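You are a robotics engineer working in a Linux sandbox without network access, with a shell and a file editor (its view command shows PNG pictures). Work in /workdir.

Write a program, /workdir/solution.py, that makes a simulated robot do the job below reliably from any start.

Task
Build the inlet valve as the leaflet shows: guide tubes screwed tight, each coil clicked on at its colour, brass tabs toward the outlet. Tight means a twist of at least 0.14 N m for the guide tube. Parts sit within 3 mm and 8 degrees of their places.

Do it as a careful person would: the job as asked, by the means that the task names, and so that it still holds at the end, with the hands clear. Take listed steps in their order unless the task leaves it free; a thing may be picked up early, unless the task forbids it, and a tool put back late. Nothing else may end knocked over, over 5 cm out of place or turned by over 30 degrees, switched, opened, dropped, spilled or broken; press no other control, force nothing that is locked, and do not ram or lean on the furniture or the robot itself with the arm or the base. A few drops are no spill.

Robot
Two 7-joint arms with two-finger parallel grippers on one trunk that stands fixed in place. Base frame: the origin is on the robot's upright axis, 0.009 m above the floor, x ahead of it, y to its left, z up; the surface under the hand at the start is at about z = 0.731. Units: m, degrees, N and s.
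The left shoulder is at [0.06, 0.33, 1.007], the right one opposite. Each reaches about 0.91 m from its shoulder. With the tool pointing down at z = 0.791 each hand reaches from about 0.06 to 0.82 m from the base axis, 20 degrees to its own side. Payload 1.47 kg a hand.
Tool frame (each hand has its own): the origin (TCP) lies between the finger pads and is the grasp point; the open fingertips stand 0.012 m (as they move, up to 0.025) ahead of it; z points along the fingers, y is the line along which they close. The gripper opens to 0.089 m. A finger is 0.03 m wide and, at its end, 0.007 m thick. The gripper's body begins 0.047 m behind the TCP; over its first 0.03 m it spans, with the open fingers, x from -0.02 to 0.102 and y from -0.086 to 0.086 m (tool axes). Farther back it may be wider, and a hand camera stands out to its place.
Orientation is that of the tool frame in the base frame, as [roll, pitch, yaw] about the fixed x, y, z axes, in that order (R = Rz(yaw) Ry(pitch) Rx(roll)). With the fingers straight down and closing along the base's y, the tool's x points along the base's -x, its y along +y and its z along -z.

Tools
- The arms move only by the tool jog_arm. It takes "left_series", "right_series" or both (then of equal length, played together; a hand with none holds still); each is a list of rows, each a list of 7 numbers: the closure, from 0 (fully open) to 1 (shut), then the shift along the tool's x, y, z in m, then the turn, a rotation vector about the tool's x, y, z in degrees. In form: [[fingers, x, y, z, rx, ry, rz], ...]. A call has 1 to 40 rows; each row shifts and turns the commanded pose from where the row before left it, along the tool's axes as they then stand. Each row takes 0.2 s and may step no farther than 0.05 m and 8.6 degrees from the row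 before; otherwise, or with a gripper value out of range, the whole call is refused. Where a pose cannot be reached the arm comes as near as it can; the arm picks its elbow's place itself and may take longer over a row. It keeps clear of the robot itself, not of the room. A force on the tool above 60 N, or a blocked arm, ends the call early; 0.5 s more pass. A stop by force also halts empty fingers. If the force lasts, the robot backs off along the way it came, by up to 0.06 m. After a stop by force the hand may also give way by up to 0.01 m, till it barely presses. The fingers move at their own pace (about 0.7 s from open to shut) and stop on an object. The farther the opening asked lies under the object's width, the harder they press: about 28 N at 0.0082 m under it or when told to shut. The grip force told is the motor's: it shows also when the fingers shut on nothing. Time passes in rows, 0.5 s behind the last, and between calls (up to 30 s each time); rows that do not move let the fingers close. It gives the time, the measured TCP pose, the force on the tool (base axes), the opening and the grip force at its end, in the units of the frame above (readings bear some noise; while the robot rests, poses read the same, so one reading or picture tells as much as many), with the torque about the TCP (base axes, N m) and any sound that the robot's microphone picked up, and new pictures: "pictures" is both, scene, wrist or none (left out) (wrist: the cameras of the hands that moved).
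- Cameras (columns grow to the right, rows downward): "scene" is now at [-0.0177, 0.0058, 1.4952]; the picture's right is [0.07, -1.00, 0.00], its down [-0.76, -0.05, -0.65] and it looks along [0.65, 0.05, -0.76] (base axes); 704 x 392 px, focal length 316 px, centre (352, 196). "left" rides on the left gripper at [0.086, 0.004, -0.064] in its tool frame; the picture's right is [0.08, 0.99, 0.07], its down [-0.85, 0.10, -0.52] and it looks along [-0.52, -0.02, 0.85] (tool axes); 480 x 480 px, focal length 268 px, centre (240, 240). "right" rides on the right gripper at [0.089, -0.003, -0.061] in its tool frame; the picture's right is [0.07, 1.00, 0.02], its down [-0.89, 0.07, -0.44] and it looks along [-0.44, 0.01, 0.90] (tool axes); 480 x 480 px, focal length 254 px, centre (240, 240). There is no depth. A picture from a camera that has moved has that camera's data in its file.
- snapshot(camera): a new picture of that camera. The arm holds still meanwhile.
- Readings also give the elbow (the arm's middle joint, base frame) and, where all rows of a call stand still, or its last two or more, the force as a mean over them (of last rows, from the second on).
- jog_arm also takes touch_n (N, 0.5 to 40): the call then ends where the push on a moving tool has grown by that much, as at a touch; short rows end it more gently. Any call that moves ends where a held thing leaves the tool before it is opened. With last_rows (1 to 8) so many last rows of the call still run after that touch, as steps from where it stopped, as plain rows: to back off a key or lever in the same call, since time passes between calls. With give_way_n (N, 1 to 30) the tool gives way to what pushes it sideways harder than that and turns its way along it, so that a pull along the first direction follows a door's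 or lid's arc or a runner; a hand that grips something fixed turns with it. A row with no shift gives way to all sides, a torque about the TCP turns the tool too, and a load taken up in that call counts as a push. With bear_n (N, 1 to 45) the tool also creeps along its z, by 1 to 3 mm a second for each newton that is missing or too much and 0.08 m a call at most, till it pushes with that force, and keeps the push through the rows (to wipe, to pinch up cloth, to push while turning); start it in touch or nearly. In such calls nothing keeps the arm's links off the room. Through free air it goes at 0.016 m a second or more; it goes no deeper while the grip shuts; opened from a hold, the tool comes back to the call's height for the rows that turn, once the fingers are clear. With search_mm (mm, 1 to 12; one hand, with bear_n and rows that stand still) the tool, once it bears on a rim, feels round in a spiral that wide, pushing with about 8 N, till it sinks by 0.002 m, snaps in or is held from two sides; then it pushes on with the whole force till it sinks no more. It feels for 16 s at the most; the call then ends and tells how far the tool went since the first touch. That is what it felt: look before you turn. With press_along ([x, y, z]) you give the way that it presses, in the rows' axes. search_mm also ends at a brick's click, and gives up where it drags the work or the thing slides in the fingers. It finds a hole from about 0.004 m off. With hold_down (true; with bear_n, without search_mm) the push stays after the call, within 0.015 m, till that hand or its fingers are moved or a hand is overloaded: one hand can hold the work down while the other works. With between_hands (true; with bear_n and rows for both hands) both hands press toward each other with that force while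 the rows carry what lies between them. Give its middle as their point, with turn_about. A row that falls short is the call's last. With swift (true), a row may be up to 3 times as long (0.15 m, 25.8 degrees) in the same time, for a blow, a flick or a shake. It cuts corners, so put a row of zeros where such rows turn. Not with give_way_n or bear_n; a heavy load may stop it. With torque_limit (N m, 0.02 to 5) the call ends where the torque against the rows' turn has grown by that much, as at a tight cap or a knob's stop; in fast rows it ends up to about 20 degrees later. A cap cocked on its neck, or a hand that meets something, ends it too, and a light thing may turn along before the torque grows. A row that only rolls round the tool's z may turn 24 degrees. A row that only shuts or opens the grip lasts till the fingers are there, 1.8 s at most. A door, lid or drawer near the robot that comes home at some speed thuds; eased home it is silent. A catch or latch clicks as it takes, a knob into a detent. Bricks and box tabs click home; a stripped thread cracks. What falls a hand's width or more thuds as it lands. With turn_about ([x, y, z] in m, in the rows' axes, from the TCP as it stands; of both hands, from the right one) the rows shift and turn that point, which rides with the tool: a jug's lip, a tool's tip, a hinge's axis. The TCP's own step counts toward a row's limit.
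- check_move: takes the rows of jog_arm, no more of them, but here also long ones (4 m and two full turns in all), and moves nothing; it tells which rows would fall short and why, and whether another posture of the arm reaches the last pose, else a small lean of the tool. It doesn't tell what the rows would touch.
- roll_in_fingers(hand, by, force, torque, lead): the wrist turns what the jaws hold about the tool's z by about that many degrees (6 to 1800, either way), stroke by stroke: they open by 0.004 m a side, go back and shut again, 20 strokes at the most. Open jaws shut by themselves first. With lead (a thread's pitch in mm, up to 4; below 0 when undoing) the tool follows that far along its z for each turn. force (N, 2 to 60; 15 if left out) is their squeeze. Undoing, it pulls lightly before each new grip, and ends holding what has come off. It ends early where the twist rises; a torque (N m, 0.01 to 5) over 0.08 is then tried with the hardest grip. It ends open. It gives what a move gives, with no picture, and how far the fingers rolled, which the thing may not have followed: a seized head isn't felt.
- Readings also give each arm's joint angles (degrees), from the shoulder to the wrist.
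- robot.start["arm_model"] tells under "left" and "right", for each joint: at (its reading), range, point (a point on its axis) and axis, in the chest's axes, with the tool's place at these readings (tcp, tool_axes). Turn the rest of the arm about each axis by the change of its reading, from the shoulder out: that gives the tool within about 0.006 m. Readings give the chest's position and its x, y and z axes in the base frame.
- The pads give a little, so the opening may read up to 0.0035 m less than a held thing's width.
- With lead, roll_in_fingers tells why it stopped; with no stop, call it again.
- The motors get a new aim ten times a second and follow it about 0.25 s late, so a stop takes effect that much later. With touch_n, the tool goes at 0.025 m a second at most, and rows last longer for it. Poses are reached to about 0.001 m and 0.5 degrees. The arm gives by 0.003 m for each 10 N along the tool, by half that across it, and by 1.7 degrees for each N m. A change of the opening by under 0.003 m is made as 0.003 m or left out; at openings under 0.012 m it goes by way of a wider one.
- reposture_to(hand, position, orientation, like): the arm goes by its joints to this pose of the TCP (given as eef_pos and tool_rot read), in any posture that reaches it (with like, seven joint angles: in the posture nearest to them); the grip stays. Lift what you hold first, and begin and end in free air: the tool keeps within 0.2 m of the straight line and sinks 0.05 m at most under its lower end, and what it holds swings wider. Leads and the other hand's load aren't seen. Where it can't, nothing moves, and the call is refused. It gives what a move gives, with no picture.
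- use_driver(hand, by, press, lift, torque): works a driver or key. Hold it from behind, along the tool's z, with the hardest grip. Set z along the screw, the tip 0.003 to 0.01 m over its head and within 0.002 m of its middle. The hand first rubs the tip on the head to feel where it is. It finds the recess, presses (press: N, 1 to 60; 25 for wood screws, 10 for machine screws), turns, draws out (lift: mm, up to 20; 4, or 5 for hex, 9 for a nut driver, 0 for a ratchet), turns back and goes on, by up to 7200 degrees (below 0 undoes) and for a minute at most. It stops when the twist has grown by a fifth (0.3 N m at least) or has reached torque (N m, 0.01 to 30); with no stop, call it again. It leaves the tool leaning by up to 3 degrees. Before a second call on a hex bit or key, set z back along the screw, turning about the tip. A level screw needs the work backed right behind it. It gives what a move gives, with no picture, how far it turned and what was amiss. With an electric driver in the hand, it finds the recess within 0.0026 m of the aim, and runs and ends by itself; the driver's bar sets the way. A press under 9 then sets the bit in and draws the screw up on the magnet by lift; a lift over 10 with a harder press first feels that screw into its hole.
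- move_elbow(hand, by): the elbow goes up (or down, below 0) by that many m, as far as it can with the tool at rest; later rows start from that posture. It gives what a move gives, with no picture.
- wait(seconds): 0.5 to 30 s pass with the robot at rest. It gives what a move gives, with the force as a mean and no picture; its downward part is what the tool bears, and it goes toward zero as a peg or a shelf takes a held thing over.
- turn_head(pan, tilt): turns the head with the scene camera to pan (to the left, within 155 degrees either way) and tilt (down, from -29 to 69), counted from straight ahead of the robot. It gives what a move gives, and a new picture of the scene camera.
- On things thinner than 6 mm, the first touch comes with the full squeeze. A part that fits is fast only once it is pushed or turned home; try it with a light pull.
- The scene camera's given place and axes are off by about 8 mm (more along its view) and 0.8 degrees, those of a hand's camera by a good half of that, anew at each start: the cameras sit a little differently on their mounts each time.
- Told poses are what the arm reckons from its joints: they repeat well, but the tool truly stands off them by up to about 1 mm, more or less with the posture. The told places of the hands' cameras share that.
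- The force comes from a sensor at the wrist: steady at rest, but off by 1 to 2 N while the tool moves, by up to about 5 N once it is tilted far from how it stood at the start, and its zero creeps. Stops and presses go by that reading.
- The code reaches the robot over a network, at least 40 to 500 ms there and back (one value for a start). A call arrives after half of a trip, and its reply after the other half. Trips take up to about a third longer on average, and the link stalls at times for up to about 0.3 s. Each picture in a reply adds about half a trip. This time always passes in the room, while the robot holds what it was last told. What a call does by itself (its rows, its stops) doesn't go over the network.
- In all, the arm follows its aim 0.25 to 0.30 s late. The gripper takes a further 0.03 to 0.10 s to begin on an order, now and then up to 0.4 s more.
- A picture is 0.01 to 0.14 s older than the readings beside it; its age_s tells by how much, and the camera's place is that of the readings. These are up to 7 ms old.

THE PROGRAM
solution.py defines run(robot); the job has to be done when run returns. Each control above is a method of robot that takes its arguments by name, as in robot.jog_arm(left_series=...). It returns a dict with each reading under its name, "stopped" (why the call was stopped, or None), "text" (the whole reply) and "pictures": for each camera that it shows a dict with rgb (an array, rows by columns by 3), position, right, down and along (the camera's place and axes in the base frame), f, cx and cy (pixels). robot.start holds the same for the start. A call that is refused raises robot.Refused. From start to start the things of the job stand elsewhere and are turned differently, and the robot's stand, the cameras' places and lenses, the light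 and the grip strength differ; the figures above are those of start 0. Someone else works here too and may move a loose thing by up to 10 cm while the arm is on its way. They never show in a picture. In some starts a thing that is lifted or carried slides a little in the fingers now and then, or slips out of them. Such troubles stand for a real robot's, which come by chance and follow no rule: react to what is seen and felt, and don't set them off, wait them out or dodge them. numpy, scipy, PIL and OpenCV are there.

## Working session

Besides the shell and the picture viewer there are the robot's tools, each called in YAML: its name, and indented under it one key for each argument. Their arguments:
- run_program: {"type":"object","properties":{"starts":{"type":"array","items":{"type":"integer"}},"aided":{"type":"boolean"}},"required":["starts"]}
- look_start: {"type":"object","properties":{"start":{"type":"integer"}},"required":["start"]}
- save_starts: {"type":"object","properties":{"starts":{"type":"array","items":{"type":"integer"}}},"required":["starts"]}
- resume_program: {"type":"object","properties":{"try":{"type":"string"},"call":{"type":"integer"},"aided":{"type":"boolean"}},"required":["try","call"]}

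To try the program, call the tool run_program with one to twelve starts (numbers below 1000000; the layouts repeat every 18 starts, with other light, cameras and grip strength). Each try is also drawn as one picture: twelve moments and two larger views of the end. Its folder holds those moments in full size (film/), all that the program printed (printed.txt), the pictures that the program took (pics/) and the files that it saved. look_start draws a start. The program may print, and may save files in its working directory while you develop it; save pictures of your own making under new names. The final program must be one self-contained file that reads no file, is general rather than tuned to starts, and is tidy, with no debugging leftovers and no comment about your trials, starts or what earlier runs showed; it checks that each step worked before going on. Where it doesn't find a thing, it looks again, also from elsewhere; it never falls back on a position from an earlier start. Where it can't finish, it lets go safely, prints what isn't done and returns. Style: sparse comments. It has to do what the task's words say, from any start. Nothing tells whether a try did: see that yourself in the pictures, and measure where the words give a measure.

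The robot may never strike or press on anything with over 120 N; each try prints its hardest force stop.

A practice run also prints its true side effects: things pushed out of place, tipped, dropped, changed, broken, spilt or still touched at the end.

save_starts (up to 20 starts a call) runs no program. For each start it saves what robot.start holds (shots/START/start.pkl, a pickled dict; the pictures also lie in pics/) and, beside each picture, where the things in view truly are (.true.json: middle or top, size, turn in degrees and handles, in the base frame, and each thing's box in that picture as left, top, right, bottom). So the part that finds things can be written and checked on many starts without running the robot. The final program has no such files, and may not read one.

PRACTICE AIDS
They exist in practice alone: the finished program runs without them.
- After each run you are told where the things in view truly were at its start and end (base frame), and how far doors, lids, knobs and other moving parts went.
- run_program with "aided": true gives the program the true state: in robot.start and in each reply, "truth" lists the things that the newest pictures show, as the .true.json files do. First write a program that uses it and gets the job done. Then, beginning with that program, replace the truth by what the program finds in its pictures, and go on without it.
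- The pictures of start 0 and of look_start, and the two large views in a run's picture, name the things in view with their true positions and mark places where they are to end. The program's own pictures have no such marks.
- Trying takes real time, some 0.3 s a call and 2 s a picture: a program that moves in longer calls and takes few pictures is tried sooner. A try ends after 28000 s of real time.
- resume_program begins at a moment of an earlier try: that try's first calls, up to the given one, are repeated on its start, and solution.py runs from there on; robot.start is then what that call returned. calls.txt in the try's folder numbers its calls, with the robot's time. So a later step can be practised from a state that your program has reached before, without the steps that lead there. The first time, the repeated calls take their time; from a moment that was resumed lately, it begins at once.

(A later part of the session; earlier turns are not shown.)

View /workdir/pics/a.png

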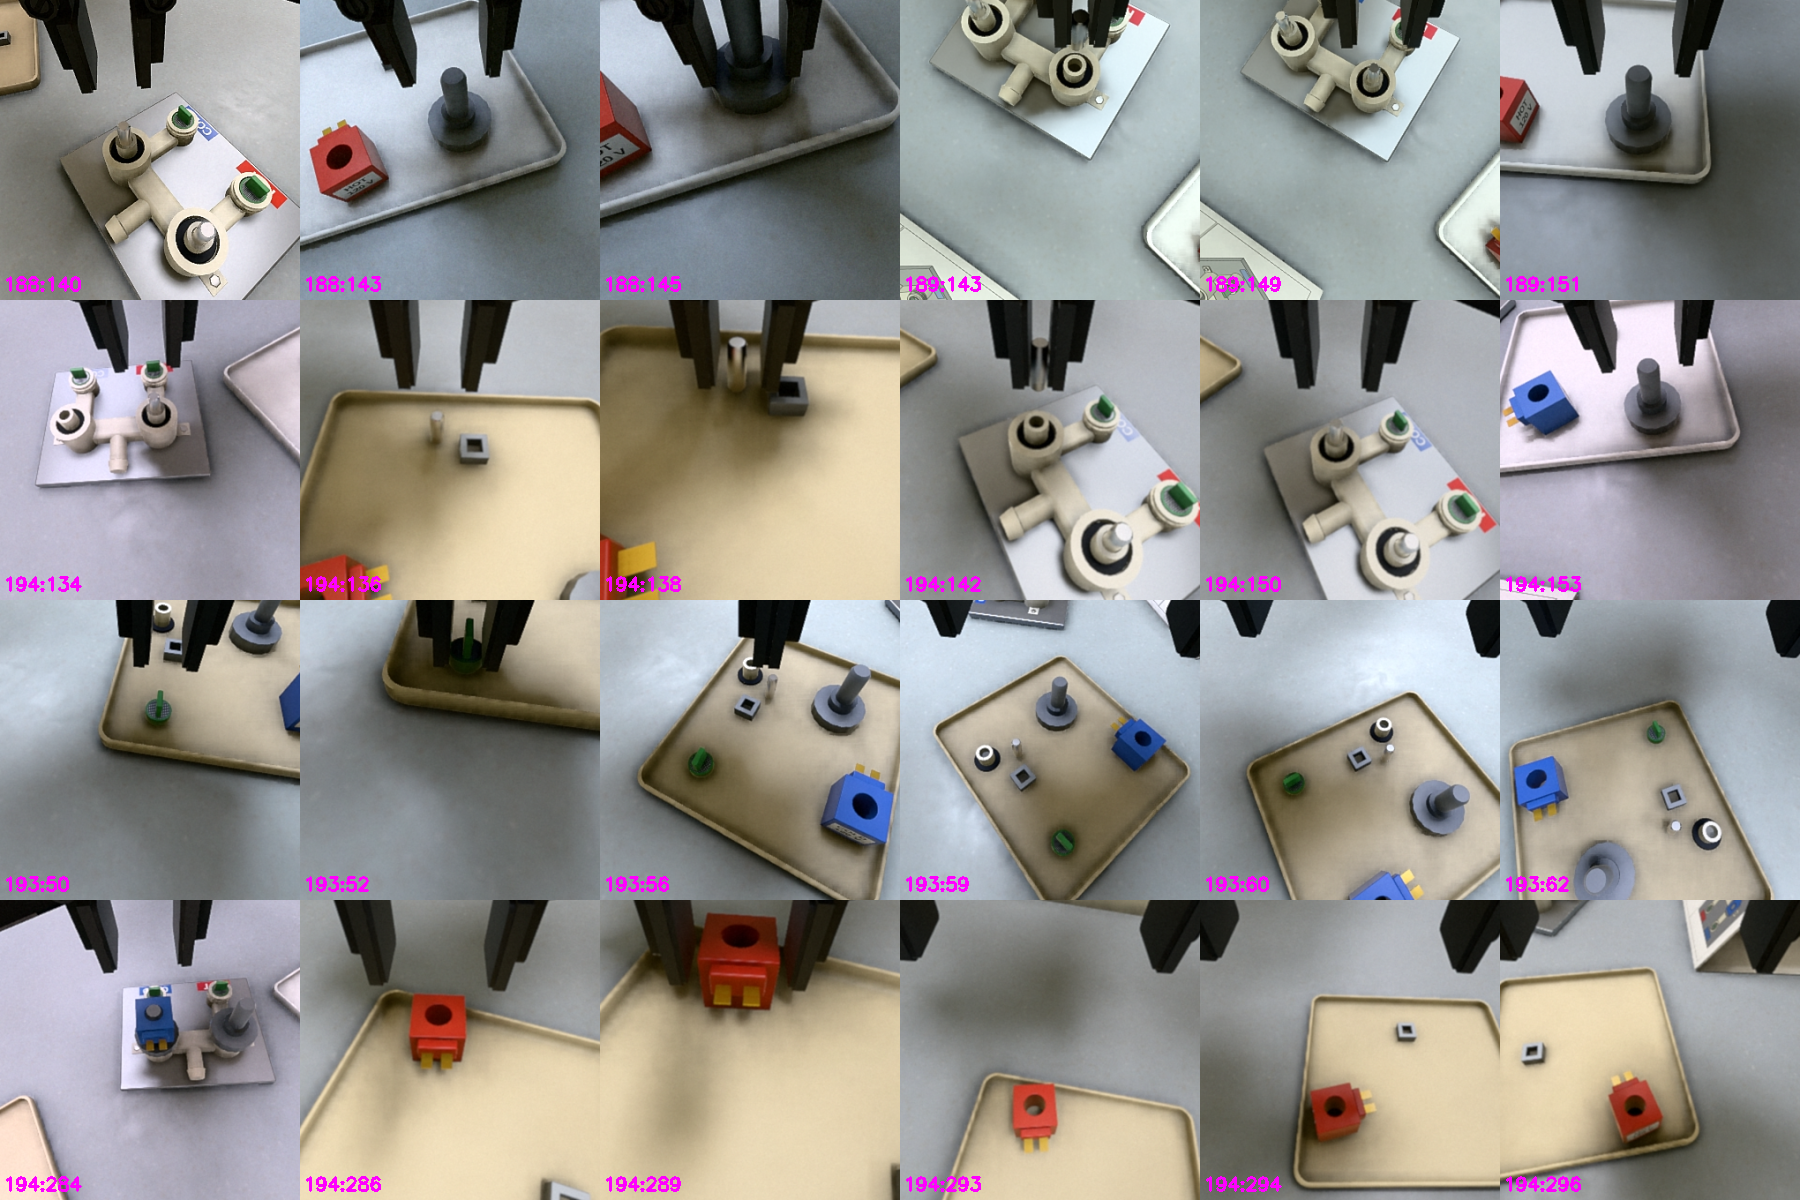

